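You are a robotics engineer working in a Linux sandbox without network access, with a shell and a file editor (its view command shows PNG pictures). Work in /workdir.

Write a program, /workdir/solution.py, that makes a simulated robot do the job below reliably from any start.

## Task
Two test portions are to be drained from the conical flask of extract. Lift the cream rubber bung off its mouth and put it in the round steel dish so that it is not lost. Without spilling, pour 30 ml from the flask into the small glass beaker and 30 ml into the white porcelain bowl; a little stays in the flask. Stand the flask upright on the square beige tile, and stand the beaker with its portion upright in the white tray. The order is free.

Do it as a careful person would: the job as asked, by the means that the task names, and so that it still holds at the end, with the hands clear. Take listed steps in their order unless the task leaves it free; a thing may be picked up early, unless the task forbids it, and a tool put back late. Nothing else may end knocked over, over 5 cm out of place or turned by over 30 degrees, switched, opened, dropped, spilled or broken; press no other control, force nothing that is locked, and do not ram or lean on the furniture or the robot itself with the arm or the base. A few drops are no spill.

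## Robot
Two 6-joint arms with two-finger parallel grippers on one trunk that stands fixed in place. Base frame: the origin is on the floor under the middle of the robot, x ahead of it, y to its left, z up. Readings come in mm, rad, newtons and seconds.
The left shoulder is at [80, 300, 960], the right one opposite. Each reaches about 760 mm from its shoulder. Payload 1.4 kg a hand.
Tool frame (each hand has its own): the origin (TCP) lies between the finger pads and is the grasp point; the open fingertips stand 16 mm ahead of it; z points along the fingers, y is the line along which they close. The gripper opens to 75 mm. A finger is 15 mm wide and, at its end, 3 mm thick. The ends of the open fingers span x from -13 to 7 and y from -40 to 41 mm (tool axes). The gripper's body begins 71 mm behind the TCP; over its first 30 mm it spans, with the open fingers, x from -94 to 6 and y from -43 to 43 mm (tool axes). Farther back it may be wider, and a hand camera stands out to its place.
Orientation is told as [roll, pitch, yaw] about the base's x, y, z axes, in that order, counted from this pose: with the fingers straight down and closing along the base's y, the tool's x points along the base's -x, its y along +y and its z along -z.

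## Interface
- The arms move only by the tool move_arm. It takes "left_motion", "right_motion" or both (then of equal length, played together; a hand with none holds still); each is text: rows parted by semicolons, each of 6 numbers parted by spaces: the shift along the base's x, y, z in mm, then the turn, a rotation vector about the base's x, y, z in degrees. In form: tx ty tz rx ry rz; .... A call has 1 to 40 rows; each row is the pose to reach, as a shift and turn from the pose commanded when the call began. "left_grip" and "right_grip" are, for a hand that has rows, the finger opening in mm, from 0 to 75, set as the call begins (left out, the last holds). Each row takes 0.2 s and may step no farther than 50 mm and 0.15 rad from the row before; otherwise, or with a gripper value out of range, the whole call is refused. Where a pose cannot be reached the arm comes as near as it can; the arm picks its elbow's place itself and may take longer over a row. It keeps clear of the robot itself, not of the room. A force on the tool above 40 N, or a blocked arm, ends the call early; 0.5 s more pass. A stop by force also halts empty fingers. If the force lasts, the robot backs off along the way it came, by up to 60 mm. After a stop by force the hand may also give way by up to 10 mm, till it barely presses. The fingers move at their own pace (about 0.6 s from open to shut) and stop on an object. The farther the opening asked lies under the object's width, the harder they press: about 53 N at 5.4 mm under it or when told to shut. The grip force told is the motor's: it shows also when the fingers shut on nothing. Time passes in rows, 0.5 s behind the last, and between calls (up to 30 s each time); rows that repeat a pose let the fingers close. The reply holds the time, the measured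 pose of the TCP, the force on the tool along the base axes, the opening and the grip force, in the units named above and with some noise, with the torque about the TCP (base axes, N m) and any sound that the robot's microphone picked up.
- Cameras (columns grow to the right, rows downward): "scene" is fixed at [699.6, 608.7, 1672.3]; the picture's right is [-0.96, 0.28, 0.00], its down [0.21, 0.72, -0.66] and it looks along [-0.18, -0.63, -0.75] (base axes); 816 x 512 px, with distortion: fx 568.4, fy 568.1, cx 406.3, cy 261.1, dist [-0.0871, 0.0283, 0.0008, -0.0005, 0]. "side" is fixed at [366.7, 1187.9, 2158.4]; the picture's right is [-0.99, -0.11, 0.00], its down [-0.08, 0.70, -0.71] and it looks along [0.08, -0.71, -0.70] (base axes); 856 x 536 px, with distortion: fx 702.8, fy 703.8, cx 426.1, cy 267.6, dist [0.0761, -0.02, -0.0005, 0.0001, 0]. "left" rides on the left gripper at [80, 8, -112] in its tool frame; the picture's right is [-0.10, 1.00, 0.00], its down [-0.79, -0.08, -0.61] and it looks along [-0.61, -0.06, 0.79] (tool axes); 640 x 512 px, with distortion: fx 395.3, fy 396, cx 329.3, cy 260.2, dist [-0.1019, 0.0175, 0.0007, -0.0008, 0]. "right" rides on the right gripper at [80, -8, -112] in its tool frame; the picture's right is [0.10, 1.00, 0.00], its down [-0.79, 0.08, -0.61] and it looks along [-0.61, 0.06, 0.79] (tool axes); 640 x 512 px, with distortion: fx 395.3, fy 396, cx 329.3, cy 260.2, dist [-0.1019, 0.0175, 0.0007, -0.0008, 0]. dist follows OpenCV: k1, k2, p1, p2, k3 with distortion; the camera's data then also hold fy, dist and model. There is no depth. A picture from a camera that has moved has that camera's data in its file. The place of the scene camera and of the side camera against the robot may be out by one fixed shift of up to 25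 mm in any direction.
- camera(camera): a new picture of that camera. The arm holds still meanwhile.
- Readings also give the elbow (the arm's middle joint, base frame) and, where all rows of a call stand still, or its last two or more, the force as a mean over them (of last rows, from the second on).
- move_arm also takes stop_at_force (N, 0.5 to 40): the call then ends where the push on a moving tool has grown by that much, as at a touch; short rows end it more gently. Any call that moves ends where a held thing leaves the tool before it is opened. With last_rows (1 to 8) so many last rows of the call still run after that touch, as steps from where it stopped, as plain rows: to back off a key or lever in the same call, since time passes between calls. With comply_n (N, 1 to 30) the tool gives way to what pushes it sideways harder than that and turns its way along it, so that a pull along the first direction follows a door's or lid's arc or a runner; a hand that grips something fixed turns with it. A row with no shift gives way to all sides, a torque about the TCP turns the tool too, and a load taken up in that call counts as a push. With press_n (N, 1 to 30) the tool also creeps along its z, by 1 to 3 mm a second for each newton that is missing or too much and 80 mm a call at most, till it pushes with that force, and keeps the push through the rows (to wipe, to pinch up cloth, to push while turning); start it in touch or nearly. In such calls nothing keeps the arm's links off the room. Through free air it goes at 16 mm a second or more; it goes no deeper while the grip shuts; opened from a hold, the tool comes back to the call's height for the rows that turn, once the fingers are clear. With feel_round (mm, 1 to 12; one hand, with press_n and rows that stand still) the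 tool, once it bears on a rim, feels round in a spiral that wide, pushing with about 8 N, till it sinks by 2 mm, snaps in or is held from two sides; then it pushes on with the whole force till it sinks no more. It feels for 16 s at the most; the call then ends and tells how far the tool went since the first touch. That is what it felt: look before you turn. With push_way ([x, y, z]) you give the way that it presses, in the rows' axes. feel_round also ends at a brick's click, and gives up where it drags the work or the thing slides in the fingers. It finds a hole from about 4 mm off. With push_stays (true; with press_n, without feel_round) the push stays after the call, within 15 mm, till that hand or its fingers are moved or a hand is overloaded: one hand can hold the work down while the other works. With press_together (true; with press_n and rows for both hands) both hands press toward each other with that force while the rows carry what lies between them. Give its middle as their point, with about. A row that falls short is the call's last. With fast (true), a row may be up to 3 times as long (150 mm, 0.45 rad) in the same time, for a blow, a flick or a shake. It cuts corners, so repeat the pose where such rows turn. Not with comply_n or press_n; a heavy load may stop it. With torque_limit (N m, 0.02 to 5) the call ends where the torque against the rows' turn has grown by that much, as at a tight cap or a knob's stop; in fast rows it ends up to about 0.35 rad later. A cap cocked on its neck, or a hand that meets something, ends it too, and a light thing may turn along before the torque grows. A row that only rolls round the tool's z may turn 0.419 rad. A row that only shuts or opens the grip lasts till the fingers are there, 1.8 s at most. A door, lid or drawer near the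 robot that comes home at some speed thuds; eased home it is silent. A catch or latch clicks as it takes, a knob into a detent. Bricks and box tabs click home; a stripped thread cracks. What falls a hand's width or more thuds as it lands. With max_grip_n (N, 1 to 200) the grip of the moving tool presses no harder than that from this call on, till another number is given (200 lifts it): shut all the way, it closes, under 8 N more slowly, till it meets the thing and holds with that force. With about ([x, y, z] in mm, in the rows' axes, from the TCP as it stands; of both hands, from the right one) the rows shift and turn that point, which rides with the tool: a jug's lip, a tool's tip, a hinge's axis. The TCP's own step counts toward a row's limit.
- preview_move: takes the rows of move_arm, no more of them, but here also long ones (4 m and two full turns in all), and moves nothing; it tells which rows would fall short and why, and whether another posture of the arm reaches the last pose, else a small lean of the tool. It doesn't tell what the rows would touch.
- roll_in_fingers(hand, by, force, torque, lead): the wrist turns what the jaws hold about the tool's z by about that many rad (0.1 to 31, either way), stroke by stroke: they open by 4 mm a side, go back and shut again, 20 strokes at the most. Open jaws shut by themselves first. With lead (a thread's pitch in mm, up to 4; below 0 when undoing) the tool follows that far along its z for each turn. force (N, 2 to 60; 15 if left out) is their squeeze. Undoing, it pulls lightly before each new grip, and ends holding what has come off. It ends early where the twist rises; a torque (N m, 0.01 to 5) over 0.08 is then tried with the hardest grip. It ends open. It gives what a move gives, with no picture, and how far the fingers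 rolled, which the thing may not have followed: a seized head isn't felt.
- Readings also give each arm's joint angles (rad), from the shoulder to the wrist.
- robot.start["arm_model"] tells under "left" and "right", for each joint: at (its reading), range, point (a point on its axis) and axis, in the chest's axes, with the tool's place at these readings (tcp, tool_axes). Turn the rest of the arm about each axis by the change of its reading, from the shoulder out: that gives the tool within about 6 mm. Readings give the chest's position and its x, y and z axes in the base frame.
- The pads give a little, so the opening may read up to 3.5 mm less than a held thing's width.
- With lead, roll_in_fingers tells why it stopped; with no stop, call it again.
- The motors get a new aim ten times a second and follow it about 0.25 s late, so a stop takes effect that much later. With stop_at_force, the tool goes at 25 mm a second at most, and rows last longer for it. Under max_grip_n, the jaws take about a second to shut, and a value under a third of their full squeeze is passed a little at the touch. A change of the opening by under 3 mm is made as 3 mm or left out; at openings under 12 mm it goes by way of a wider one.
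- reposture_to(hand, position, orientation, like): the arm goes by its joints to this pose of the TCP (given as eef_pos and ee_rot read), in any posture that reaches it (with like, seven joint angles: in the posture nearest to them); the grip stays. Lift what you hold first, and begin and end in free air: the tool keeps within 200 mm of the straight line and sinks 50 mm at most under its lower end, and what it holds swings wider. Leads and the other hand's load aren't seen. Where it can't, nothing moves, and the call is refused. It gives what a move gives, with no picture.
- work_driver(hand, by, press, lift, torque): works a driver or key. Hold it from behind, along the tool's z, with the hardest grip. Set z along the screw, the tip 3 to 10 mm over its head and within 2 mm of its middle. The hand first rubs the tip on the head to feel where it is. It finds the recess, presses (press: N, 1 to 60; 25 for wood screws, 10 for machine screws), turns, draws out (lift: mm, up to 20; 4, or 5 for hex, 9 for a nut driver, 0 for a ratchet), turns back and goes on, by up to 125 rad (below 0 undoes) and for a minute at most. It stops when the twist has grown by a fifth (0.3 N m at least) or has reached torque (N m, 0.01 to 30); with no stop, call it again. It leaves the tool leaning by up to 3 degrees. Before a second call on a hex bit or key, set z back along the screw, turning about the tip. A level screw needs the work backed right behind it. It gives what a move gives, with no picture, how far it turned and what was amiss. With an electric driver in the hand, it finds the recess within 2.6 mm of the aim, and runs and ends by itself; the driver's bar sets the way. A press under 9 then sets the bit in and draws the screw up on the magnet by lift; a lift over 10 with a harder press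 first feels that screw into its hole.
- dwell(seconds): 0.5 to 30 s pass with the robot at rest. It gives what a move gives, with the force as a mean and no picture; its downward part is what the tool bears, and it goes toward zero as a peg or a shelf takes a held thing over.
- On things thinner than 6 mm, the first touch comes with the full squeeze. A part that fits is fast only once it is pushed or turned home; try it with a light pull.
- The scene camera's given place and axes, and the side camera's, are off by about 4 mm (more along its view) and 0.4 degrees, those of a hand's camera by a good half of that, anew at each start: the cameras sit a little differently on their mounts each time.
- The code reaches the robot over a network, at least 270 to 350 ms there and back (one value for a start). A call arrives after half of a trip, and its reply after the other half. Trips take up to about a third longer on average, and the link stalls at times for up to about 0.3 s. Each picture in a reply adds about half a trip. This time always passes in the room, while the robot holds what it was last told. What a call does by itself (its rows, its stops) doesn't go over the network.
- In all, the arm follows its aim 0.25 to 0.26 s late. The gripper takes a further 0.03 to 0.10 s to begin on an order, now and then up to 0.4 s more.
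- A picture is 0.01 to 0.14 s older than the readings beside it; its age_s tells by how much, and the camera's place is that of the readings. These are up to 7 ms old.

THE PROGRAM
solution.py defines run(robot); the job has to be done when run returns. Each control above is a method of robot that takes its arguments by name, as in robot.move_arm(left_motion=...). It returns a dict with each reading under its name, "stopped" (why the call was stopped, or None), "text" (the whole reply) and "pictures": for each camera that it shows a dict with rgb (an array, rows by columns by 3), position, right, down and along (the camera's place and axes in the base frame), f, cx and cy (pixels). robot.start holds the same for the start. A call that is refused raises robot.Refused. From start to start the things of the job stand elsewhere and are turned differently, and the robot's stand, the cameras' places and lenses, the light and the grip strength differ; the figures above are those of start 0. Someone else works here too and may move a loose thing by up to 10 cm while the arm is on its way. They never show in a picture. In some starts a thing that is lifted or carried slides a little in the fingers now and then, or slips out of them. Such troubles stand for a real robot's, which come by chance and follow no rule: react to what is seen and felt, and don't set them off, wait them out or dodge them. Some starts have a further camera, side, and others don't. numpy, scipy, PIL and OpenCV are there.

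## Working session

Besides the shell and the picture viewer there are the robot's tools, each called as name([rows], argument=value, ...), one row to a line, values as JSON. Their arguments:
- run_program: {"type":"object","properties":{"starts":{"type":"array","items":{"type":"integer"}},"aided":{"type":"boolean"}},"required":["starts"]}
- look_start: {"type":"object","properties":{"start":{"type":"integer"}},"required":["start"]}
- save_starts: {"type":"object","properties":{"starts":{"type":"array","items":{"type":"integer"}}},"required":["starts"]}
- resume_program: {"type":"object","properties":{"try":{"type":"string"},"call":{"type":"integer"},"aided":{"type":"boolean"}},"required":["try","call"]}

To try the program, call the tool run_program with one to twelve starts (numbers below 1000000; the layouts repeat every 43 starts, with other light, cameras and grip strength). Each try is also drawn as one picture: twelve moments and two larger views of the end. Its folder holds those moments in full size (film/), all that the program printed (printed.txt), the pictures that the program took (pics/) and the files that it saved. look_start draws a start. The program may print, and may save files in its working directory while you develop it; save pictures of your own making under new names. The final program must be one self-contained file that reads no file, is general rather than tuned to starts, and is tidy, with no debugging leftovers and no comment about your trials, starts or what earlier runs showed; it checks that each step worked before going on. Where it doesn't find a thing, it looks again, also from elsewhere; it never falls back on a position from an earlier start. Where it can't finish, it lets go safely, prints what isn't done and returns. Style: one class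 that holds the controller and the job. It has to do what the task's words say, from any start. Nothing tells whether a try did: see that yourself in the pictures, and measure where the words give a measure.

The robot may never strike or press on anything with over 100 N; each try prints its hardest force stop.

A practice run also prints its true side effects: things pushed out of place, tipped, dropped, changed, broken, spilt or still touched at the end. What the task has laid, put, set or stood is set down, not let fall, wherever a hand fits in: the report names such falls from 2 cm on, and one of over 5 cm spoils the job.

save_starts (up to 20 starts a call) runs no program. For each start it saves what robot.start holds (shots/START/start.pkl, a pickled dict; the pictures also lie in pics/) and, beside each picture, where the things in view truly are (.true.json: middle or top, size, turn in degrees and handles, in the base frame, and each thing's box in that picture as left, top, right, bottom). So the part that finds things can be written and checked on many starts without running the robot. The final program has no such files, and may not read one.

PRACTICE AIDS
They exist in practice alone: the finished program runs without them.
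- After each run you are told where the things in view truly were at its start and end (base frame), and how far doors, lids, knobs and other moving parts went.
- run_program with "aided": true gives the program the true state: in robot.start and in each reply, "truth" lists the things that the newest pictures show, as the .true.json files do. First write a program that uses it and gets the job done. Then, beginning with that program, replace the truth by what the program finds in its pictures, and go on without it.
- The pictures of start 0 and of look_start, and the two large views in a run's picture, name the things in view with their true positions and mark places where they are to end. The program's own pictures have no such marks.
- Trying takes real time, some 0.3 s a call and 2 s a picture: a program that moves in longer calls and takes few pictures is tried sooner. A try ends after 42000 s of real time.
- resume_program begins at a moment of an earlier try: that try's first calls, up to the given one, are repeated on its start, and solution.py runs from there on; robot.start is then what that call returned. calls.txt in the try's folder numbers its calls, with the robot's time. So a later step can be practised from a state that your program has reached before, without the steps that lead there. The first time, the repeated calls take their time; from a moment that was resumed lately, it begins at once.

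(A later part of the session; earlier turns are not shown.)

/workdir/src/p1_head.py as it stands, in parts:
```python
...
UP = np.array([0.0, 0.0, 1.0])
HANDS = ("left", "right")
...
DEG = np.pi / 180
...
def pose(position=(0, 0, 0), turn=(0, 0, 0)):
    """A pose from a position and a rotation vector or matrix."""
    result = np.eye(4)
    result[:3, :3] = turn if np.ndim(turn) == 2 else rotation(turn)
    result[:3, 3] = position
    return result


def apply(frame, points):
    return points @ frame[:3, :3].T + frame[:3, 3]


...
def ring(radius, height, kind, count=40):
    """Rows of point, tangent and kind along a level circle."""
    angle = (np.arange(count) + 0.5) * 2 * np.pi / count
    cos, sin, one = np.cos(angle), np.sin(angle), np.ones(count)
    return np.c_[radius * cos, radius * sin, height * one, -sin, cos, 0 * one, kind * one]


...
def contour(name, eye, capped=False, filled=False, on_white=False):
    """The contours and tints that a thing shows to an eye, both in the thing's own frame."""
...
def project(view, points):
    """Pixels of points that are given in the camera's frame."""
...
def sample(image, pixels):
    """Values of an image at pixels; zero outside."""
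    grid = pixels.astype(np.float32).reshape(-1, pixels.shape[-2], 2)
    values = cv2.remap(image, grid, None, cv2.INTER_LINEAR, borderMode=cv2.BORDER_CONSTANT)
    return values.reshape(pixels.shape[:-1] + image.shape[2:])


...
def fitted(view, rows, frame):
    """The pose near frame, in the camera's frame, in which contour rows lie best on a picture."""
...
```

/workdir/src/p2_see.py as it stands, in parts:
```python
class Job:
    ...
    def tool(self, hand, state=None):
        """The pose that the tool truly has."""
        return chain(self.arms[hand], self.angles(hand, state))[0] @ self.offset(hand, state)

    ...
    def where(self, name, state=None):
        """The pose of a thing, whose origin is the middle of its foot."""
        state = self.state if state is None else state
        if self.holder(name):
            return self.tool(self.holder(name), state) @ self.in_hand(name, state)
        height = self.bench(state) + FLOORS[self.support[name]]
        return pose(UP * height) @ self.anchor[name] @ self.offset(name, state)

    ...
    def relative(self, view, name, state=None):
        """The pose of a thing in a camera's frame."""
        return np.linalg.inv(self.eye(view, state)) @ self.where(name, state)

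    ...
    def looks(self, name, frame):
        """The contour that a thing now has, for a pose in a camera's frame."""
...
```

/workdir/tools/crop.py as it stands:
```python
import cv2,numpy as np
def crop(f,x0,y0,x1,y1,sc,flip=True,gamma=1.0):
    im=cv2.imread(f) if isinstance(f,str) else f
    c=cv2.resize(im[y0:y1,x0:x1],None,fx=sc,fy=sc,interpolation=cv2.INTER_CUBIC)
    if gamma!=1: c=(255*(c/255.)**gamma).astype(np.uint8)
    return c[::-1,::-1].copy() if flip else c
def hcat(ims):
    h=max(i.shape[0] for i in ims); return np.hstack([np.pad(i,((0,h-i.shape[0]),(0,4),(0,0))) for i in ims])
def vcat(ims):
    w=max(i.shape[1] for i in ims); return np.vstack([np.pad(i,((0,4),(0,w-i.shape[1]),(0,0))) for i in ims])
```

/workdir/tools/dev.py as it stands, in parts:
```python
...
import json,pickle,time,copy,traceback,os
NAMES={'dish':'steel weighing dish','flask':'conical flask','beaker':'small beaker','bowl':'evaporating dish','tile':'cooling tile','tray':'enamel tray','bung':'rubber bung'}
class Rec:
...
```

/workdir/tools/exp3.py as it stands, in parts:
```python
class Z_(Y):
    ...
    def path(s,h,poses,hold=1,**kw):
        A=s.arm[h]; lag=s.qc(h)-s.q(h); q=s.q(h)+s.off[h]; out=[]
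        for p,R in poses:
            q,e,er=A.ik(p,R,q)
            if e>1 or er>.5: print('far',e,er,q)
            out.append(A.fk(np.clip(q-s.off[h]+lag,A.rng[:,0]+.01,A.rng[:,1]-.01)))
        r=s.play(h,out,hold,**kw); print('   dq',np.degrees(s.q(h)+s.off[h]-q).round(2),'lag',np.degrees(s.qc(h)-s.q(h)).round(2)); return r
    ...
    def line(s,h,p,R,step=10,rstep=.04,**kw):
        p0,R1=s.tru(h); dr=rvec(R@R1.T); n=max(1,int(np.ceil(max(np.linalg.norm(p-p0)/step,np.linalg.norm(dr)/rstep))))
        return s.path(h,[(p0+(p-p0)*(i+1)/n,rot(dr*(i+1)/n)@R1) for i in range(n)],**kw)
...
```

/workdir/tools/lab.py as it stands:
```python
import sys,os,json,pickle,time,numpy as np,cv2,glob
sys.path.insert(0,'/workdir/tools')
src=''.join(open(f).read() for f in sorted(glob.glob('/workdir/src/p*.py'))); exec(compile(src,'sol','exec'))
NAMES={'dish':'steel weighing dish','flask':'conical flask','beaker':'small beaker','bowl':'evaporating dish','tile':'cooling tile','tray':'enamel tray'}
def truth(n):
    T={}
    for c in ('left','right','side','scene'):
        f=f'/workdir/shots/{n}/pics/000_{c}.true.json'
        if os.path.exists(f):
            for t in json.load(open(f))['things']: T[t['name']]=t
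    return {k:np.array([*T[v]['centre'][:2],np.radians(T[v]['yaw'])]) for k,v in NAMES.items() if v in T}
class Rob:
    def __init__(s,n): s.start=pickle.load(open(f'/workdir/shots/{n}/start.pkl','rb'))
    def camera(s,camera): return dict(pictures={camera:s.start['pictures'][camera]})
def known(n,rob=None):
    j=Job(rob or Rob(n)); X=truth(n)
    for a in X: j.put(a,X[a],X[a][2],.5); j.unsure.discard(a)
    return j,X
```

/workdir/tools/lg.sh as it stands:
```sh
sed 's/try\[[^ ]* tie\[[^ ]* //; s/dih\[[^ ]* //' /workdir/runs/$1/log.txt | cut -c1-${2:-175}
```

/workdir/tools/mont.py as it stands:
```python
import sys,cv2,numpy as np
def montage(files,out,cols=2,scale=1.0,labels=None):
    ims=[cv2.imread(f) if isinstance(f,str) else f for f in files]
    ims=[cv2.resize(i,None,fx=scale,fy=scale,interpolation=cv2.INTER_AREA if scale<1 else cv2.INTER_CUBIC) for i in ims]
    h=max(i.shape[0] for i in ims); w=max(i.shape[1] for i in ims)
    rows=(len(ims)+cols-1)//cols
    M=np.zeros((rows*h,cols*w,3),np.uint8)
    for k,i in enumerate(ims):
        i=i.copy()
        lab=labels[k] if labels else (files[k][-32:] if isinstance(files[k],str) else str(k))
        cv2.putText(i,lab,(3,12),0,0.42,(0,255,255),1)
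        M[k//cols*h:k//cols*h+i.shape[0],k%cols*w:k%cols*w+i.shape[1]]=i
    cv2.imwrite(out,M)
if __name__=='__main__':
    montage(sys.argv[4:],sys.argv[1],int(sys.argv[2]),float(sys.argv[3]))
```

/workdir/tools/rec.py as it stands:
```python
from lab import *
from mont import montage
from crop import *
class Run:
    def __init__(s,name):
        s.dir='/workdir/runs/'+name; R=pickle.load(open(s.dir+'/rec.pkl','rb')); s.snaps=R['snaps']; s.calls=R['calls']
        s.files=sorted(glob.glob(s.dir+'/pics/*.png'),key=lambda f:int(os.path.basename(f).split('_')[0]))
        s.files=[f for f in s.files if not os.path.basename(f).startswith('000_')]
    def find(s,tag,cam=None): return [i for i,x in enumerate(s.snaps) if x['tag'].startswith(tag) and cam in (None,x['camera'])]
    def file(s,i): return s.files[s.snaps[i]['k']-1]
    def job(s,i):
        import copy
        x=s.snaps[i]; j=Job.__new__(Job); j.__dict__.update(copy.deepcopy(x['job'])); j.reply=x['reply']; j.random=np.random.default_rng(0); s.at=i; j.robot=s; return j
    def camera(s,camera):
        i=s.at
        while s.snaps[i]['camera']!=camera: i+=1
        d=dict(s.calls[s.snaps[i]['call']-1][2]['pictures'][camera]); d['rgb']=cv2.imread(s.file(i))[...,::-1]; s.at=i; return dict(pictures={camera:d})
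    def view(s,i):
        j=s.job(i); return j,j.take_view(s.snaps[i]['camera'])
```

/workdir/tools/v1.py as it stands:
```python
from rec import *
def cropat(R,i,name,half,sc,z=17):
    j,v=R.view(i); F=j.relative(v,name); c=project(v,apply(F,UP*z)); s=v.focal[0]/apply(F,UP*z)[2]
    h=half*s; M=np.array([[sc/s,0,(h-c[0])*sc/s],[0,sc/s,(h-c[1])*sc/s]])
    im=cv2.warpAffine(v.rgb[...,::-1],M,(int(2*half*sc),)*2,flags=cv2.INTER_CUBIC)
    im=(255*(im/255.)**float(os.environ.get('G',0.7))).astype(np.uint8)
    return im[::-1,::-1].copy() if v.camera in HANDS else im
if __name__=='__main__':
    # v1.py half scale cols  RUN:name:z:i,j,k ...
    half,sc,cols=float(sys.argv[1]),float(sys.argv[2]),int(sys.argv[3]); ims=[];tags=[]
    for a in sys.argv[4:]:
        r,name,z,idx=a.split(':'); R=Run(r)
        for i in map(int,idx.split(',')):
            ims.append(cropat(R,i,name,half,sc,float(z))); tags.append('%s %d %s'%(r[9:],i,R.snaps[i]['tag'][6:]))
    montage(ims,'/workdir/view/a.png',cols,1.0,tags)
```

View /workdir/view/a.png

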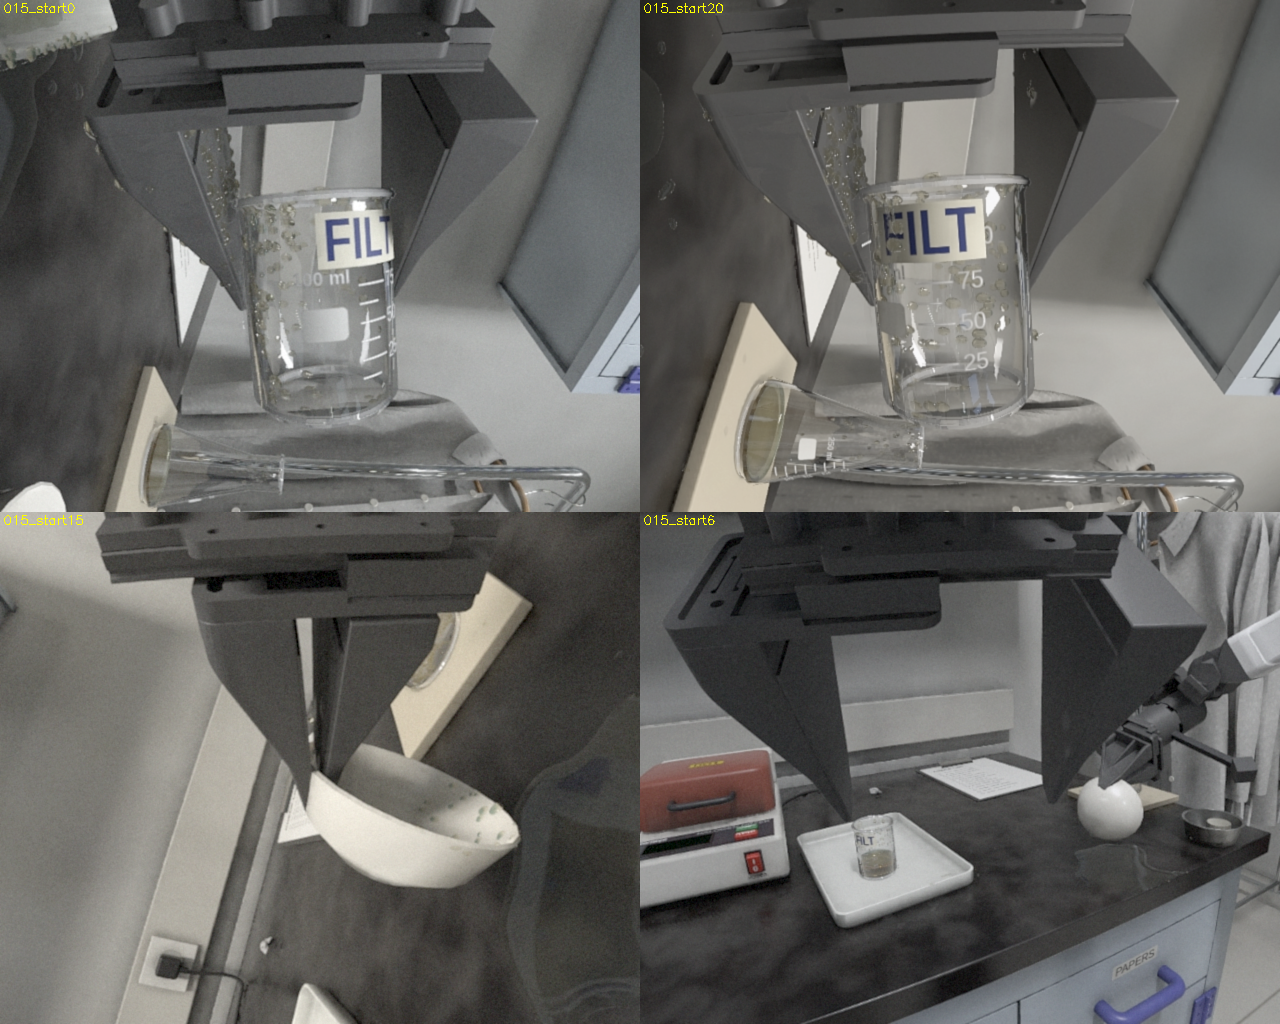

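```bash
cd /workdir; for d in runs/012_* runs/014_*; do echo "$d $(grep -E 'GAUGE beaker' $d/log.txt | tail -1 | awk '{print $6,$7,$8}') | $(grep -E 'GAUGE bowl' $d/log.txt | tail -1 | awk '{print $6,$7,$8}') max $(grep -E 'GAUGE bowl' $d/log.txt | awk '{print $7}' | sort -n | tail -1)"; done
cd tools; cat > t1.py <<'E'
from rec import *
ims=[];tags=[]
for r,i in (('015_start0',None),('015_start20',None)):
    R=Run(r); idx=[k for k,x in enumerate(R.snaps) if x['camera']=='left' and not x['tag']]
    for i in idx[-4:]:
        j,v=R.view(i); F=j.relative(v,'beaker'); F=fitted(v,contour('beaker',np.linalg.inv(F)[:3,3],filled=True),F)
        eye=np.linalg.inv(F)[:3,3]; b=np.arctan2(eye[1],eye[0])+np.linspace(-70,70,300)*DEG; h=np.arange(72,-0.01,-0.15)
        W=np.stack(np.broadcast_arrays(26*np.cos(b),26*np.sin(b),h[:,None]),-1); im=sample(v.rgb,project(v,apply(F,W)))[...,::-1]; im=(255*(im/255.)**0.7).astype(np.uint8).copy()
        for z in range(0,72,5): y=int((72-z)/0.15); cv2.line(im,(0,y),(10,y),(0,0,255),1); cv2.putText(im,str(z),(12,y+4),0,0.35,(0,0,255),1)
        ims.append(im); tags.append('')
montage(ims,'/workdir/view/a.png',4,1.0,tags)
E
python t1.py
```

```text
runs/012_start0 beaker tilt 0.0/0 | bowl tilt 3.5/3 max tilt
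runs/012_start1 beaker tilt 0.3/2 | bowl tilt 0.0/0 max tilt
runs/012_start12 beaker tilt 0.5/2 | bowl tilt 0.7/1 max tilt
runs/012_start13 beaker tilt 0.7/1 | bowl tilt 0.2/1 max tilt
runs/012_start15 beaker tilt 0.5/1 | bowl tilt 0.0/0 max tilt
runs/012_start18 beaker tilt 0.0/0 | bowl tilt 2.1/4 max tilt
runs/012_start24 beaker tilt 1.5/1 | bowl tilt 0.3/1 max tilt
runs/012_start25 beaker tilt 102.5/101 | bowl tilt 0.3/1 max tilt
runs/012_start27 beaker tilt 4.2/5 | bowl tilt 1.1/1 max tilt
runs/012_start31  |  max 
runs/012_start5 beaker tilt 0.0/0 | bowl tilt 0.8/2 max tilt
runs/012_start8 beaker tilt 6.5/2 | bowl tilt 0.0/0 max tilt
runs/014_start15 beaker tilt 1.0/1 |  max 
```

View /workdir/view/a.png

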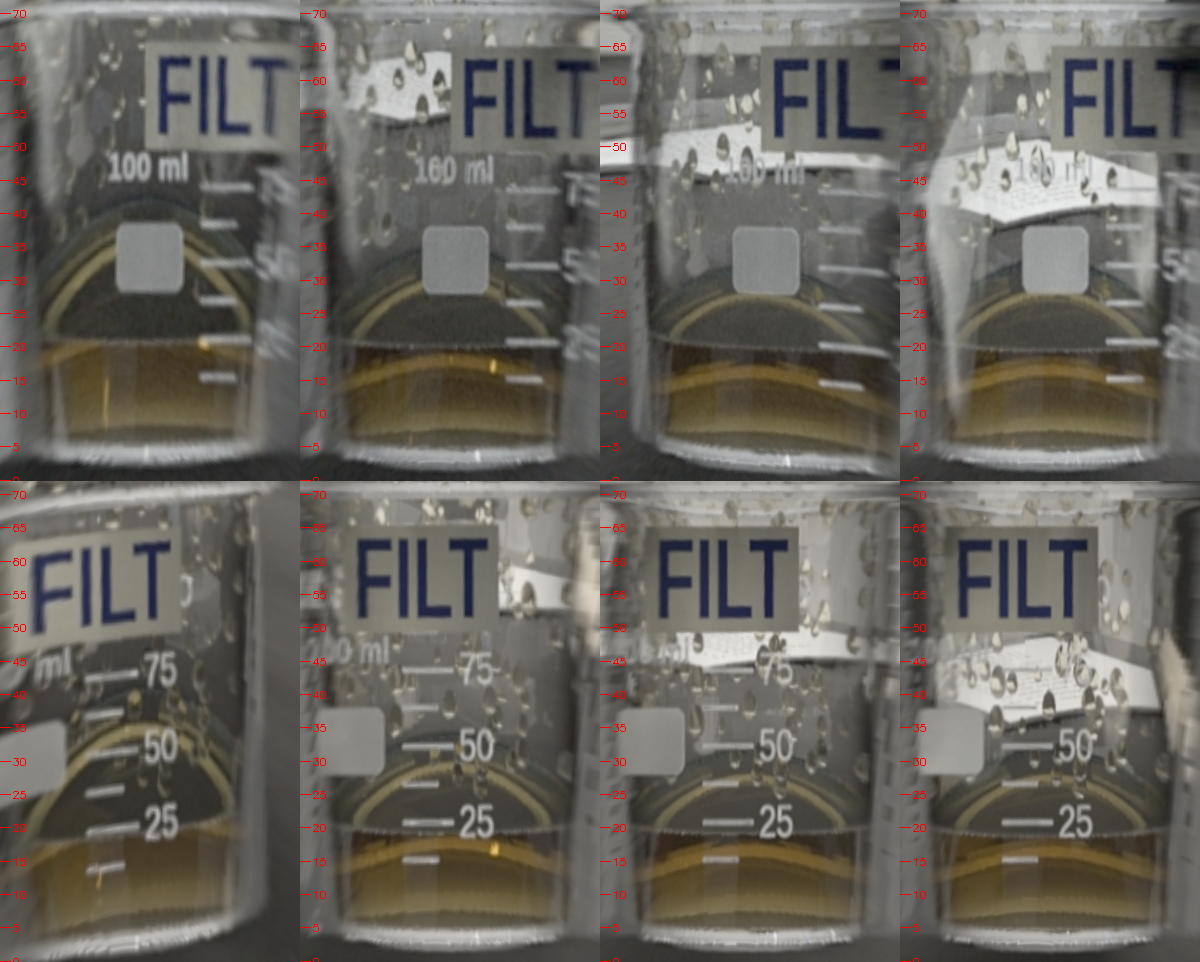

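```bash
cd /workdir; for d in runs/012_* ; do echo "== $d"; grep -E 'GAUGE' $d/log.txt | awk '{split($8,a,"/"); if (a[1]<20) printf "%s:%s ", substr($6,1,2), $9; else if (a[2]>m) m=a[2]} END {print "maxtilt",m}'; done; grep GAUGE runs/012_start0/log.txt | tail -3
```

```text
== runs/012_start0
bo:[36.4, be:[27.4, be:[28.9, be:[29.2, maxtilt 107
== runs/012_start1
bo:[37.4, be:[26.9, be:[26.9, bo:[37.5, maxtilt 105
== runs/012_start12
bo:[34.8, be:[28.3, maxtilt 102
== runs/012_start13
bo:[38.0, be:[26.5, maxtilt 106
== runs/012_start15
bo:[36.7, be:[26.7, be:[28.1, bo:[37.0, maxtilt 106
== runs/012_start18
bo:[35.2, be:[28.0, be:[31.6, maxtilt 103
== runs/012_start24
bo:[39.8, be:[25.8, be:[25.7, maxtilt 105
== runs/012_start25
bo:[34.8, be:[26.4, maxtilt 102
== runs/012_start27
bo:[34.5, be:[27.9, maxtilt 101
== runs/012_start31
maxtilt 
== runs/012_start5
bo:[39.4, be:[26.1, be:[27.1, maxtilt 106
== runs/012_start8
bo:[35.4, be:[27.3, bo:[35.3, maxtilt 102
3963  354.1 #240 p158    GAUGE beaker tilt 105.9/107 [28.7, 28.6, 28.8] snap 155
4013  371.8 #250 p165    GAUGE beaker tilt 1.4/2 [28.9, 28.6, 28.6] snap 162
4136  424.6 #279 p181  GAUGE beaker tilt 0.0/0 [29.2, 29.3, 29.4] snap 178
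```

```bash
cd /workdir/tools; export OMP_NUM_THREADS=1 OPENBLAS_NUM_THREADS=1; cat > t1.py <<'E'
from rec import *
ims=[];tags=[]
for r in ('015_start0','015_start20','015_start15','015_start6'):
    R=Run(r); G=R.find('gauge'); gb=[i for i in R.find('gauge beaker') if float(R.snaps[i]['tag'].split()[2])>60]; gw=[i for i in R.find('gauge bowl') if float(R.snaps[i]['tag'].split()[2])>60] or [9999]
    best={}
    for i,x in enumerate(R.snaps):
        if x['camera'] not in HANDS or 'flask' not in x['job']['anchor']: continue
        j=R.job(i); W=j.where('flask')
        if W[2,2]<0.997: continue
        E=j.tool(x['camera'])@j.arms[x['camera']].mount; F=np.linalg.inv(E)@W; c=apply(F,UP*12)
        if c[2]<50 or abs(c[0]/c[2])>0.6 or not -0.5<c[1]/c[2]<0.5: continue
        eye=np.linalg.inv(F)[:3,3]-UP*12; q=np.hypot(*eye[:2])/np.linalg.norm(eye)**2
        ph=0 if i<gb[0] else 1 if i<gw[0] else 2
        best.setdefault(ph,[]).append((-q,i))
    for ph in sorted(best):
      n=0
      for q,i in sorted(best[ph]):
        j,v=R.view(i); F=j.relative(v,'flask')
        if sample(v.clear,project(v,apply(F,ring(40,12,0)[:,:3]))).mean()<0.9: continue
        F=fitted(v,j.looks('flask',F),F); c=project(v,apply(F,UP*14)); s=v.focal[0]/apply(F,UP*14)[2]; sc=3.2; half=50; h=half*s
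        M=np.array([[sc/s,0,(h-c[0])*sc/s],[0,sc/s,(h*0.8-c[1])*sc/s]]); im=cv2.warpAffine(v.rgb[...,::-1],M,(int(2*half*sc),int(1.6*half*sc)),flags=cv2.INTER_CUBIC); im=(255*(im/255.)**0.7).astype(np.uint8)
        ims.append(im[::-1,::-1].copy()); tags.append('%s ph%d %d %s q%.1f'%(r[9:],ph,i,v.camera,-q*395)); n+=1
        if n==(2 if len(best)==2 else 1+(ph==2)): break
montage(ims,'/workdir/view/a.png',4,1.0,tags)
E
python t1.py
```

```text
(no output)
```

View /workdir/view/a.png

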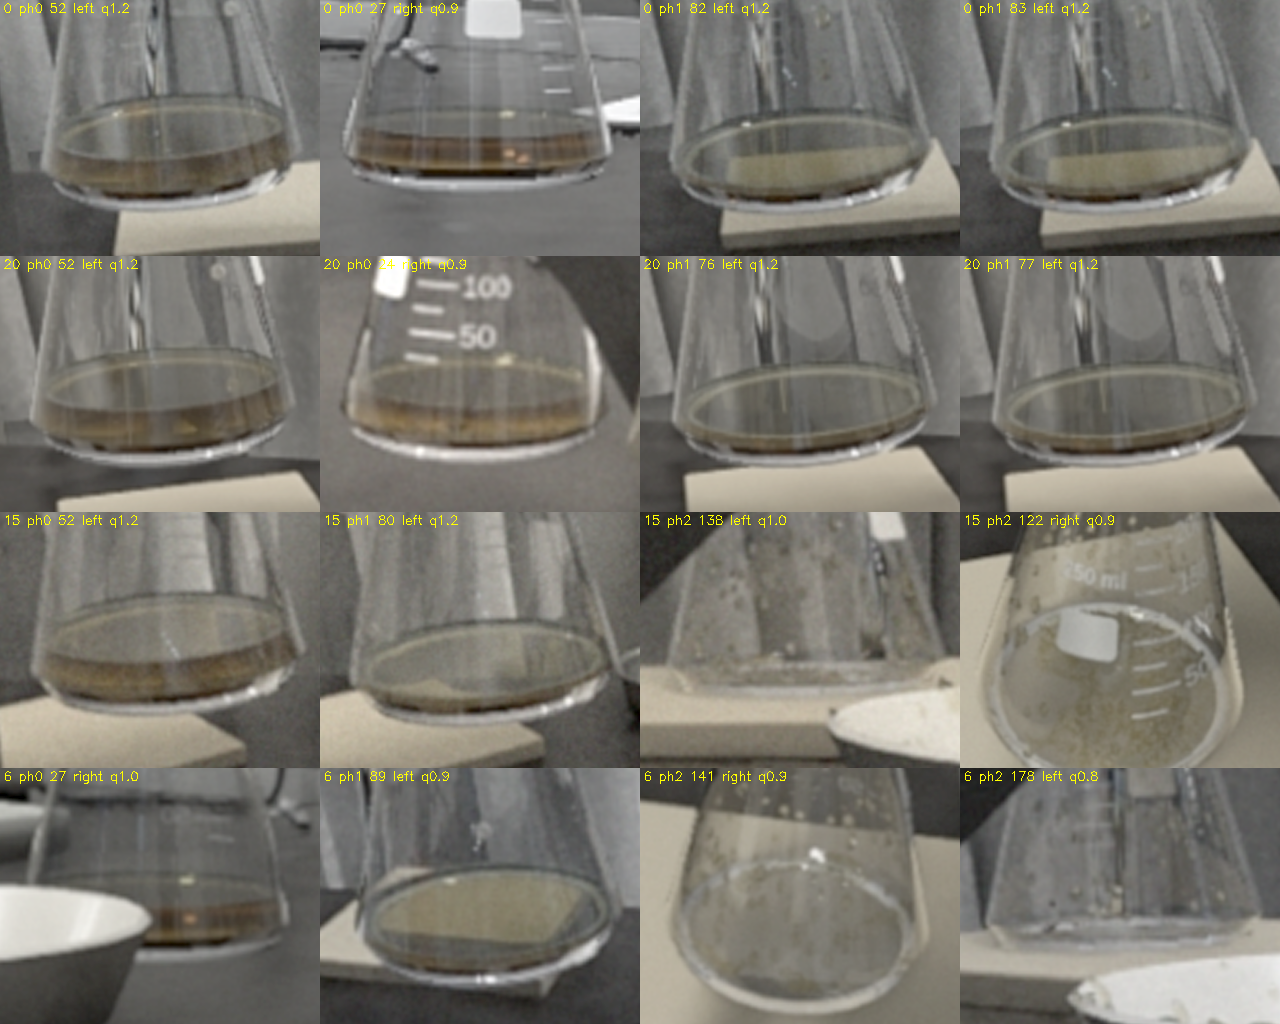

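```bash
cd /workdir/tools; export OMP_NUM_THREADS=1 OPENBLAS_NUM_THREADS=1; cat > t2.py <<'E'
from rec import *
ims=[];tags=[]
for r,idx in (('015_start0',(52,82)),('015_start20',(52,76)),('015_start15',(52,80)),('015_start31',(81,111))):
    R=Run(r)
    for i in idx:
        j,v=R.view(i); F=j.relative(v,'flask'); F=fitted(v,j.looks('flask',F),F)
        E=j.eye(v); W=E@F; c=apply(W,UP*0); G=np.linalg.inv(E)@pose(c)   # level frame at the flask's foot
        eye=np.linalg.inv(G)[:3,3]; b=np.arctan2(eye[1],eye[0]); u=np.array([-np.sin(b),np.cos(b),0])
        x=np.arange(-44,44,0.14); h=np.arange(30,-16,-0.14)
        P=x[None,:,None]*u+h[:,None,None]*UP
        im=cv2.remap(v.rgb,project(v,apply(G,P)).astype(np.float32),None,cv2.INTER_CUBIC)[...,::-1]; im=np.clip(330*(im/255.)**0.7,0,255).astype(np.uint8).copy()
        for z in range(-16,30,2):
            y=int((30-z)/0.14); cv2.line(im,(308,y),(320,y),(0,0,255),1)
            if z%4==0: cv2.putText(im,str(z),(322,y+4),0,0.35,(0,0,255),1)
        ims.append(im); tags.append('%s %d %s el %.0f d %.0f'%(r,i,v.camera,np.degrees(np.arctan2(eye[2]-12,np.hypot(*eye[:2]))),np.hypot(*eye[:2])))
montage(ims,'/workdir/view/a.png',2,1.0,tags)
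E
python t2.py
```

```text
(no output)
```

View /workdir/view/a.png

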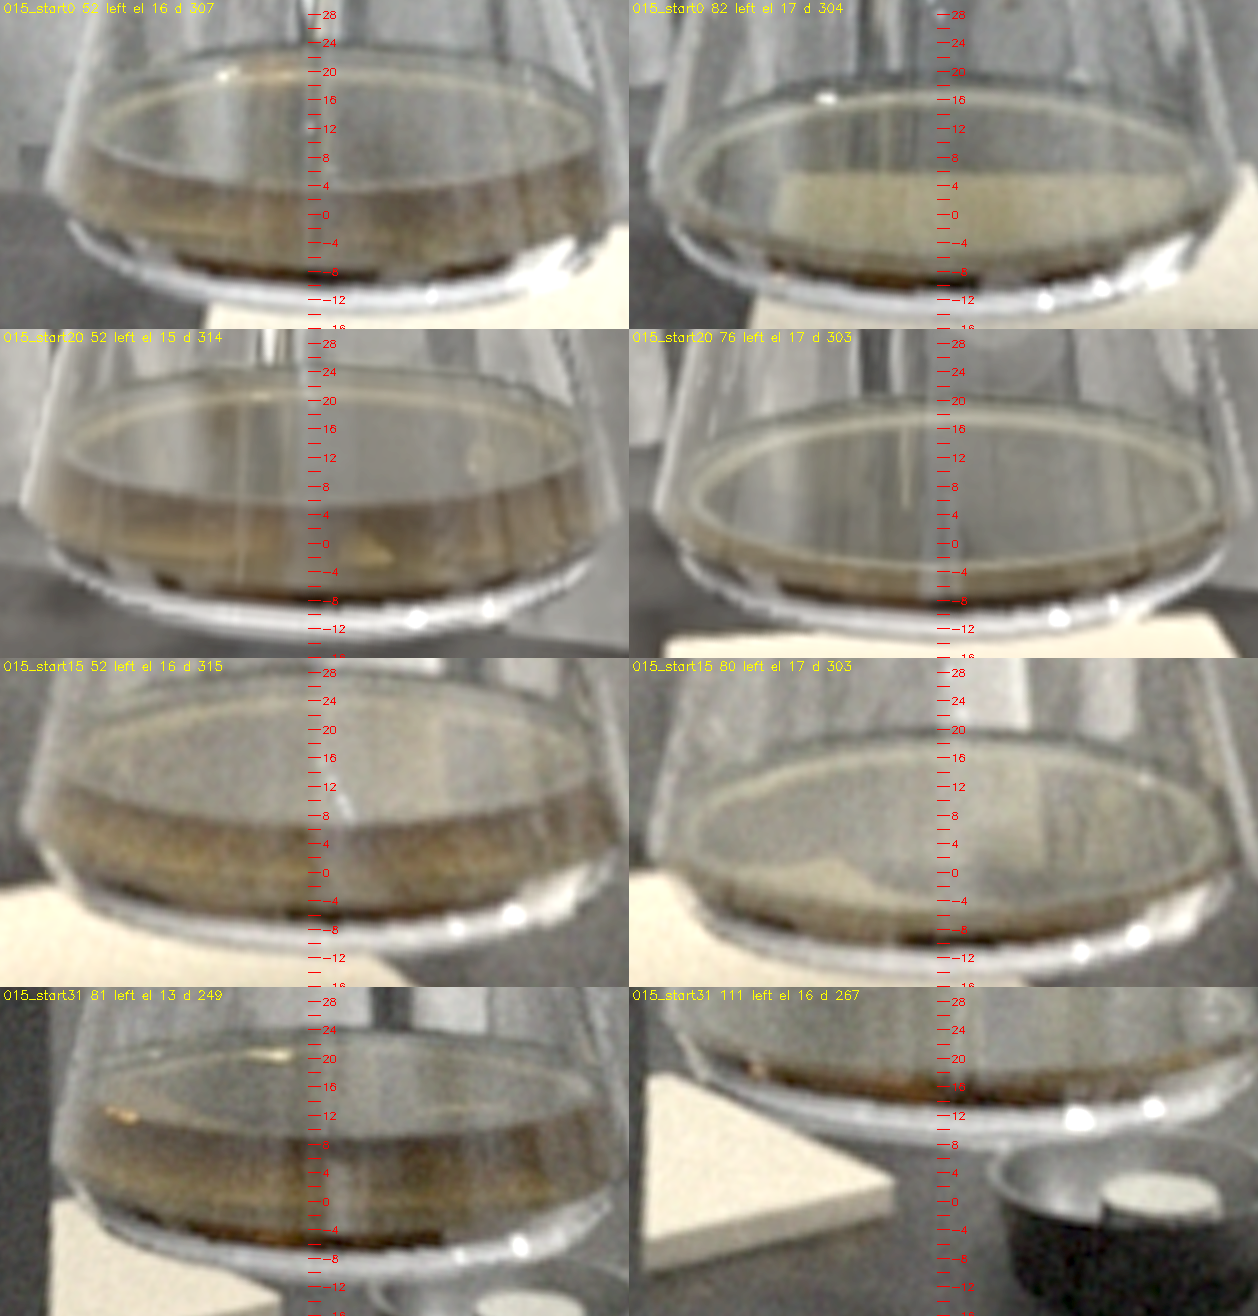

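```bash
cd /workdir; for d in runs/015_*; do echo "== $d"; grep -E "flk\[[^ ]* tilt" $d/log.txt | sed -E 's/.*(p[0-9]+) .*look ([lr]*) .*bol(\[[^ ]*) .*flk(\[[^ ]*) tilt ([^ ]*) .*flk ([-0-9.]*).*slip (.*)/\1 \2 \3\4 \5 pr\6 s\7;/' | tr '\n' ' '; echo; done | cut -c1-1200
```

```text
== runs/015_start0
p46 r [-4,-2,2][-7,-2,2] 1.5/1 pr0.59 s0.0; p50 lr [-4,-3,2][-6,-4,3] 0.9/1 pr0.54 s0.1; p54 lr [-7,-2,1][-8,-2,3] 0.7/1 pr0.45 s0.1; p58 lr [-7,-2,1][-8,-1,1] 60.9/61 pr0.61 s0.1; p62 lr [-7,-2,1][-9,-2,2] 77.5/77 pr0.57 s0.2; p82 lr [-7,-2,1][-9,-2,3] 0.2/1 pr0.42 s0.2; p89 lr [-8,-2,1][-8,1,1] 0.1/1 pr0.58 s0.2; p92 r [-8,-1,1][-7,2,2] 1.1/1 pr0.40 s0.3; 
== runs/015_start13
p56 l [-9,2,0][-8,1,1] 0.7/1 pr0.77 s0.1; p60 lr [-8,2,0][-8,1,2] 1.1/1 pr0.75 s0.2; p63 l [-8,2,0][-8,0,1] 0.5/1 pr0.76 s0.3; p137 r [-9,2,0][-9,1,1] 0.9/1 pr0.68 s0.2; 
== runs/015_start15
p46 r [-1,1,-1][-2,2,1] 2.5/2 pr0.58 s0.2; p50 lr [-1,0,-1][-3,1,1] 1.5/1 pr0.45 s0.3; p54 lr [-2,1,-1][-3,2,1] 0.6/1 pr0.39 s0.2; p58 lr [-3,1,-1][-4,3,-1] 61.2/60 pr0.51 s0.2; p62 lr [-3,1,-1][-2,2,-1] 77.3/76 pr0.56 s0.1; p80 lr [-3,1,-1][-3,2,1] 0.7/1 pr0.39 s0.2; p87 lr [-2,1,-1][-5,2,1] 0.1/1 pr0.51 s0.2; p91 lr [-2,1,-1][-5,1,1] 0.6/1 pr0.57 s0.2; p95 lr [-2,1,-1][-4,1,-1] 66.6/66 pr0.66 s0.3; p99 lr [-2,1,-1][-2,2,-1] 82.8/83 pr0.54 s0.1; p110 lr [-2,1,-1][-3,-3,-3] 3.9/1 pr0.63 s0.5; p117 lr [-2,1,-1][-4,-1,-2] 7.1/4 pr0.48 s0.5; p120 r [-2,1,-1][-5,2,-1] 2.0/3 pr0.54 s0.4; 
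== runs/015_start20
p46 r [3,5,1][2,6,2] 1.6/1 pr0.67 s0.1; p50 lr [2,4,1][1,3,1] 0.8/1 pr0.60 s0.1; p54 lr [0,5,1][0,4,1] 0.8/1 pr0.62 s0.1; p58 lr [0,4,1][-1,5,-1] 60.8/61 pr0.44 s0.1; p62 lr [-1,4,0][-1,4,-1] 77.2/77 pr0.48 s0.1; p76 lr [-1,5,0][-1,5,1] 0.8/1 pr0.57 s0.1; p83 lr [-1,5,0][-1,6,0] 0.3/1 pr0.62 s0.2; p86 r [0,5,0][-1,7,-1] 0.6/0 pr0.49 s0.2; 
== runs/015_start24
p46 r [3,1,4][3,0,5] 0.6/1 pr0.71 s0.2; 
== runs/015_start27
 302  165.5 #103 p65   look r  tie[-7,1,0] flk[-7,0,0] tilt 1.4/1 try[-8,0,1] bol[-7,0,0] dih[-8,-1,1] ber[-6,1,1] | tie 0.69 flk 0.64 try 0.63 bol 0.78 dih 0.70 ber 0.00 slip 0.1 
== runs/015_start31
p50 l [-4,-3,0][-5,-2,1] 0.9/1 pr0.78 s0.2; p54 lr [-4,-3,0][-5,-2,1] 0.4/1 pr0.72 s0.2; p57 l [-4,-3,0][-6,-3,1] 0.7/1 pr0.69 s0.2; p75 r [-2,-1,1][-1,1,1] 0.9/0 pr0.70 s0.1; p79 lr [-1,-1,0][-1,-1,-2] 0.3/2 pr0.38 s0.2; p83 lr [-3,-1,-1][-2,0,-2] 0.3/2 pr0.30 s0.2; p87 lr [-3,-1,0][-2,1,-2] 63.7/64 pr0.70 s0.6; p91 lr [-3,-1,0][-3,0,-1] 76.4/76 pr0.76 s0.6; p111 lr [-4,-1,0][1,-3,-22] 0.7/1 pr0.14 s0.6; p118 lr [-4,-1,-1][-2,-1,-9] 2.1/2 pr0.18 s0.7; p122 lr [-5,0,-1][-4,-3,-6] 2.0/2 pr0.41 s0.7; p126 lr [-5,1,-1][-5,2,-3] 67.7/67 pr0.70 s0.9; p130 lr [-5,1,-1][-5,2,-3] 82.3/83 pr0.71 s1.0; p143 lr [-5,1,-2][-6,-1,-2] 0.7/2 pr0.51 s1.0; p150 lr [-5,1,-2][-2,5,0] 1.3/2 pr0.60 s1.3; p153 r [-5,1,-2][-3,5,0] 0.5/0 pr0.53 s1.3; 
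== runs/015_start5

== runs/015_start6
p58 r [4,4,2][4,1,1] 1.3/1 pr0.71 s0.2; p62 lr [3,4,2][4,0,1] 0.2/2 pr0.49 s0.2; p66 lr [1,5,1][2,2,1] 0.8/2 pr0.49 s0.3; p70 lr [1,5,1][1,5,3] 61.3/62 pr0.60 s0.3; p74 lr [1,5,1][1,5,2] 76.6/78 pr0.60 s0.3; p91 lr [1,5,1][5,6,-6] 0.8/2 pr0.33 s0.4; p98 lr [1,5,0][3,3,1] 1.0/2 pr0.57 s0.4; p102 lr [1,5,0][2,4,1] 1.2/2 pr0.50 s0.5; p106 lr [0,5,0][0,6,2] 66.4/66 pr0.44 s0.4; p110 lr [1,5,0][1,6,3] 82.2/82 pr0.48 s0.4; p129 lr [1,5,0][1,4,2] 1.6/1 pr0.54 s0.3; p136 lr [1,5,0][0,8,2] 0.5/2 pr0.58 s0.2; p139 r [1,5,0][1,9,3] 0.6/2 pr0.50 s0.3; 
== runs/015_start8
p61 r [-13,-3,0][-15,-4,1] 1.3/2 pr0.68 s0.1; p65 lr [-12,-2,0][-14,-2,1] 5.0/5 pr0.56 s0.1; p69 lr [-11,-3,0][-12,-2,2] 4.8/5 pr0.59 s0.2; p73 lr [-11,-3,0][-12,-3,-1] 61.1/61 pr0.74 s0.5; p77 lr [-11,-3,-1][-12,-4,-1] 77.5/79 pr0.51 s0.6; p88 lr [-11,-3,-1][-11,-3,1] 9.0/7 pr0.61 s0.8; p95 lr [-11,-3,0][-14,-8,-4] 2.9/1 pr0.42 s0.6; p99 lr [-10,-3,-1][-14,-4,2] 2.6/1 pr0.56 s0.7; p103 lr [-10,-3,-1][-13,-1,-1] 71.1/70 pr0.43 s0.9; p107 lr [-10,-2,-1][-11,-3,-1] 82.6/82 pr0.43 s0.8; p126 lr [-10,-3,-1][-15,0,4] 0.6/3 pr0.69 s0.9; p133 lr [-10,-3,-1][-13,-3,-1] 6.5/6 pr0.49 s0.8; p136 r [-10,-3,-1][-12,-3,-2] 1.5/1 pr0.36 s0.7; 
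```

```bash
cd /workdir; bash tools/lg.sh 015_start27 150 | grep -vE "travel .* True|straight .* True" | sed -E 's/\|.*(flk [-0-9.]*).*(ber [-0-9.]*)/| \1 \2/' | cut -c1-140 | head -60; grep -h -o "[^;]*out of reach[^;]*;[^;]*" runs/*/calls.txt runs/*/printed.txt runs/*/log.txt 2>/dev/null | head -3 | cut -c1-400
```

```text
   0    0.0 #0 p0  layout 27
  23    7.4 #6 p4  survey -> None 
  41   21.0 #10 p7     look r  tie[-1,1,0] flk[-2,-1,0] try[-3,1,0] bol[-1,0,-1] ber[-1,0,0] | flk 0.62 ber 0.48
  51   26.6 #14 p10     look r  tie[-1,1,0] flk[-2,-1,0] try[-3,1,0] bol[-2,0,0] ber[-2,0,0] | flk 0.71 ber 0.32
  60   31.8 #18 p13     look r  tie[-1,1,0] flk[-2,-1,0] try[-3,1,0] bol[-2,0,0] ber[-1,0,0] | flk 0.53 ber 0.00
  68   36.3 #22 p16     look r  tie[-1,1,0] flk[-93,57,0] try[-3,1,0] bol[-2,0,-1] ber[-1,0,0] | flk 0.46 ber 0.00
  83   46.5 #27 p19     look r  tie[-2,1,0] flk[-3,-1,0] try[-3,0,0] bol[-2,0,0] ber[-2,1,0] | flk 0.80 ber 0.73
  93   52.2 #31 p22     look r  tie[-4,1,0] flk[-5,-2,1] try[-5,0,1] bol[-4,0,0] ber[-4,0,1] | flk 0.71 ber 0.36
 103   57.5 #35 p25     look r  tie[-4,1,0] flk[-5,-2,0] try[-5,0,1] bol[-4,-1,0] ber[-4,0,1] | flk 0.49 ber 0.00
 111   62.3 #39 p28     look r  tie[-4,0,0] flk[-5,-2,0] try[-5,0,1] bol[-4,-1,0] ber[-4,0,1] | flk 0.29 ber 0.00
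 118   69.5 #42 p28     settle right -> 1.9 [639, -78, 942] dip 24 w 75.0 err [-0.6, 1.8, 0.4] 0.5
 118   69.5 #42 p28    reach_for right bung -> True [639, -78, 942] dip 24 w 75.0
 124   74.6 #43 p28    grip right -> 29.2 [642, -77, 948] dip 23 w 29.2
 140   79.8 #48 p31    look r  tie[-4,1,0] flk[-4,-2,0] try[-5,0,0] bol[-4,-1,-1] ber[-4,0,0] bug[-2,0,2] tilt 0.1/0 | tie 0.65 flk 0.78 try
 140   79.8 #48 p31   pick right bung -> True [637, -80, 990] dip 23 w 29.2
 159   89.2 #52 p34    look r  tie[-3,1,0] flk[-4,-2,0] try[-5,0,0] bol[-4,0,-1] ber[-3,0,0] bug[-2,-2,3] tilt 33.9/33 | tie 0.74 flk 0.75 t
 171   94.8 #56 p37    look r  tie[-3,0,0] flk[-4,-1,0] try[-5,0,0] bol[-4,0,-1] ber[-3,0,0] bug[-1,-2,1] tilt 23.1/23 | tie 0.79 flk 0.74 t
 183  100.0 #60 p40    look r  tie[-4,1,-1] flk[-4,-1,0] try[-5,0,0] bol[-4,0,-1] ber[-3,0,0] bug[-3,-2,1] tilt 22.9/22 | tie 0.78 flk 0.70 
 191  107.2 #63 p40    settle right -> 0.5 [476, -331, 829] dip 46 w 29.2 err [-0.0, -0.1, 0.5] 0.1
 200  112.0 #65 p40    grip right -> 48.0 [475, -331, 817] dip 46 w 48.0
 206  117.6 #67 p40    grip right -> 75.0 [476, -331, 885] dip 46 w 75.0
 206  117.6 #67 p40   stow_bung right -> True [476, -331, 885] dip 46 w 75.0
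 214  120.6 #71 p43   look r  tie[-8,1,-1] flk[-8,-1,0] try[-8,0,0] bol[-8,0,-1] ber[-7,1,0] bug[6,-1,-2] | tie 0.84 flk 0.79 try 0.75 bol 0
 221  125.0 #75 p46    look r  tie[-8,1,-1] flk[-8,-1,-1] try[-8,0,0] bol[-8,0,-1] ber[-7,1,0] bug[6,-1,-2] | tie 0.85 flk 0.78 try 0.75 bol
 232  130.7 #80 p50    look lr  tie[-7,1,0] flk[-7,-1,0] try[-8,0,0] bol[-7,1,0] ber[-6,1,1] bug[6,-1,-2] | tie 0.87 flk 0.81 try 0.75 bol 0
 232  130.7 #80 p50   locate right bung -> True [328, -283, 1025] dip 52 w 75.0
 232  130.7 #80 p50  carry right bung -> None [328, -283, 1025] dip 52 w 75.0
 233  130.7 #80 p50  arrange -> None 
 245  139.1 #84 p53    look r  tie[-7,1,0] flk[-7,-1,0] try[-7,0,1] bol[-7,0,0] ber[-6,1,1] | flk 0.81 ber 0.57
 255  144.4 #88 p56    look r  tie[-7,1,0] flk[-7,-1,0] try[-7,0,1] bol[-7,0,0] ber[-6,0,1] | flk 0.54 ber 0.33
 266  149.6 #92 p59    look r  tie[-7,1,0] flk[-7,-1,0] try[-8,0,1] bol[-7,0,0] ber[-6,1,1] | flk 0.66 ber 0.00
 275  154.2 #96 p62    look r  tie[-7,1,0] flk[-7,-1,0] try[-8,0,1] bol[-7,0,0] ber[-6,1,1] | flk 0.65 ber 0.00
 278  157.8 #97 p62    settle right -> 1.1 [635, -77, 899] dip 26 w 75.0 err [-0.8, 0.2, -0.7] 0.2
 278  157.8 #97 p62   reach_for right flask -> True [635, -77, 899] dip 26 w 75.0
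 282  160.3 #98 p62   grip right -> 36.8 [634, -76, 899] dip 26 w 36.8
 302  165.5 #103 p65   look r  tie[-7,1,0] flk[-7,0,0] tilt 1.4/1 try[-8,0,1] bol[-7,0,0] ber[-6,1,1] | tie 0.69 flk 0.64 try 0.63 bol 0.78 
 302  165.5 #103 p65  pick right flask -> True [628, -79, 935] dip 27 w 36.8
 402  179.1 #105 p65  tip -> True 
 432  181.5 #110 p69  end
right hand out of reach, approached as far as the arm can: row 5 (row 5: joint 4 at its end (1 is at the shoulder); short by 21.0 mm and 0.0 rad)
go right t 88.4 cmd [610.8  57.4 932. ] err [ 3.5 -2.7 30.2] [13.18  7.43 -7.39] q [0.618, 0.909, 0.0, 0.876, 0.461, 1.527, -1.124] F [3.3, 1.0, 2.5] w 36.3 53.1 None [('right hand out of reach, approached as far as the arm can', 'row 34 (row 34: the arm would meet the other arm; short by 4.0 mm and 0.07 rad)')]
go right t 90.6 cmd [592.7  51.4 867.5] err [21.6  3.3 94.7] [ 32.11  12.88 -18.26] q [0.618, 0.909, 0.0, 0.876, 0.461, 1.527, -1.124] F [4.7, 2.1, 2.7] w 36.3 52.6 None [('right hand out of reach, approached as far as the arm can', 'row 2 (row 2: the arm would meet the other arm; short by 3.0 mm and 0.017 rad)')]
```

```bash
cd /workdir/tools; export OMP_NUM_THREADS=1 OPENBLAS_NUM_THREADS=1; cat > t1.py <<'E'
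from v1 import *
ims=[];tags=[]
for d in sorted(glob.glob('/workdir/runs/01[25]_*')):
    r=os.path.basename(d)
    try: R=Run(r)
    except Exception as e: continue
    P={}
    for x in R.snaps:
        for n,t in x['truth'].items():
            if n in NAMES.values():
                k=[a for a in NAMES if NAMES[a]==n][0]
                held=any(a.held==k for a in x['job']['arms'].values())
                if k in P and not held and not P[k][1] and np.linalg.norm(np.subtract(t['centre'],P[k][0]))>6: print(r,'MOVED',k,x['k'],P[k][0],t['centre'])
                P[k]=(t['centre'],held)
    idx=[i for i,x in enumerate(R.snaps) if x['camera'] in HANDS and 'bung' in x['job']['anchor'] and not any(a.held for a in x['job']['arms'].values())]
    if idx:
        ims.append(cropat(R,idx[0],'bung',52,2,13)); tags.append('%s %d t%s'%(r[1:3]+r[9:].rjust(3),idx[0],R.snaps[idx[0]]['truth']['rubber bung'].get('tilt')))
montage(ims,'/workdir/view/a.png',6,1.0,tags)
E
python t1.py; grep -B6 -A3 TROUBLE ../runs/012_start31/log.txt | cut -c1-120 | head -14
```

```text
012_start31 MOVED flask 46 [660.0, 133.0, 857.0] [672.0, 149.0, 857.0]
012_start31 MOVED flask 58 [672.0, 149.0, 857.0] [679.0, 142.0, 857.0]
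015_start15 MOVED bowl 156 [496.0, 11.0, 805.0] [524.0, 48.0, 883.0]
015_start6 MOVED bowl 203 [571.0, -68.0, 805.0] [547.0, -18.0, 874.0]
015_start8 MOVED beaker 78 [531.0, 22.0, 824.0] [537.0, 20.0, 827.0]
015_start8 MOVED beaker 85 [536.0, 20.0, 827.0] [531.0, 22.0, 824.0]
015_start8 MOVED bowl 108 [497.0, -85.0, 805.0] [505.0, -84.0, 812.0]
015_start8 MOVED bowl 123 [509.0, -80.0, 812.0] [513.0, -68.0, 805.0]
015_start8 MOVED bowl 172 [513.0, -68.0, 805.0] [542.0, -36.0, 879.0]
 280  117.9 #69 p45     look r  try[-4,-1,0] tie[-2,0,0] bol[-2,-1,-1] dih[-1,1,0] flk[-2,1,0] ber[-2,-1,0] | try 0.91 t
 292  125.0 #72 p45     settle right -> 1.5 [653, 132, 939] dip 5 w 75.0 err [0.4, -0.8, 1.2] 0.3
 292  125.0 #72 p45    reach_for right bung -> True [653, 132, 939] dip 5 w 75.0
 384  131.5 #73 p45    grip right -> 0.0 [653, 133, 943] dip 5 w 0.0
 389  133.3 #74 p45    grip right -> 74.9 [653, 133, 943] dip 5 w 74.9
 398  137.0 #75 p45    straight right -> True [605, 94, 955] dip 5 w 74.9 err [-1.9, 2.4, 4.6] 0.3
 398  137.0 #75 p45   TROUBLE the fingers missed the bung
 398  137.0 #75 p45  carry right bung -> None [605, 94, 955] dip 5 w 74.9
 399  137.0 #75 p45  arrange -> None 
 399  137.0 #75 p45     travel right -> False [605, 94, 955] dip 5 w 74.9 err [-29.5, -9.7, 21.4] 51.7
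--
 455  153.6 #87 p54     look r  try[-3,0,0] tie[-1,1,0] bol[-1,0,-1] dih[0,2,0] flk[1,2,0] ber[-2,-1,0] | try 0.89 tie 0
 461  158.1 #88 p54     straight right -> True [665, 155, 941] dip 5 w 74.9 err [4.1, -6.9, -0.7] 0.6
 469  158.1 #91 p57     look r  try[-3,0,0] tie[-1,1,0] bol[-1,0,-1] dih[0,2,0] flk[0,2,0] ber[-1,-1,0] | try 0.89 tie 0
```

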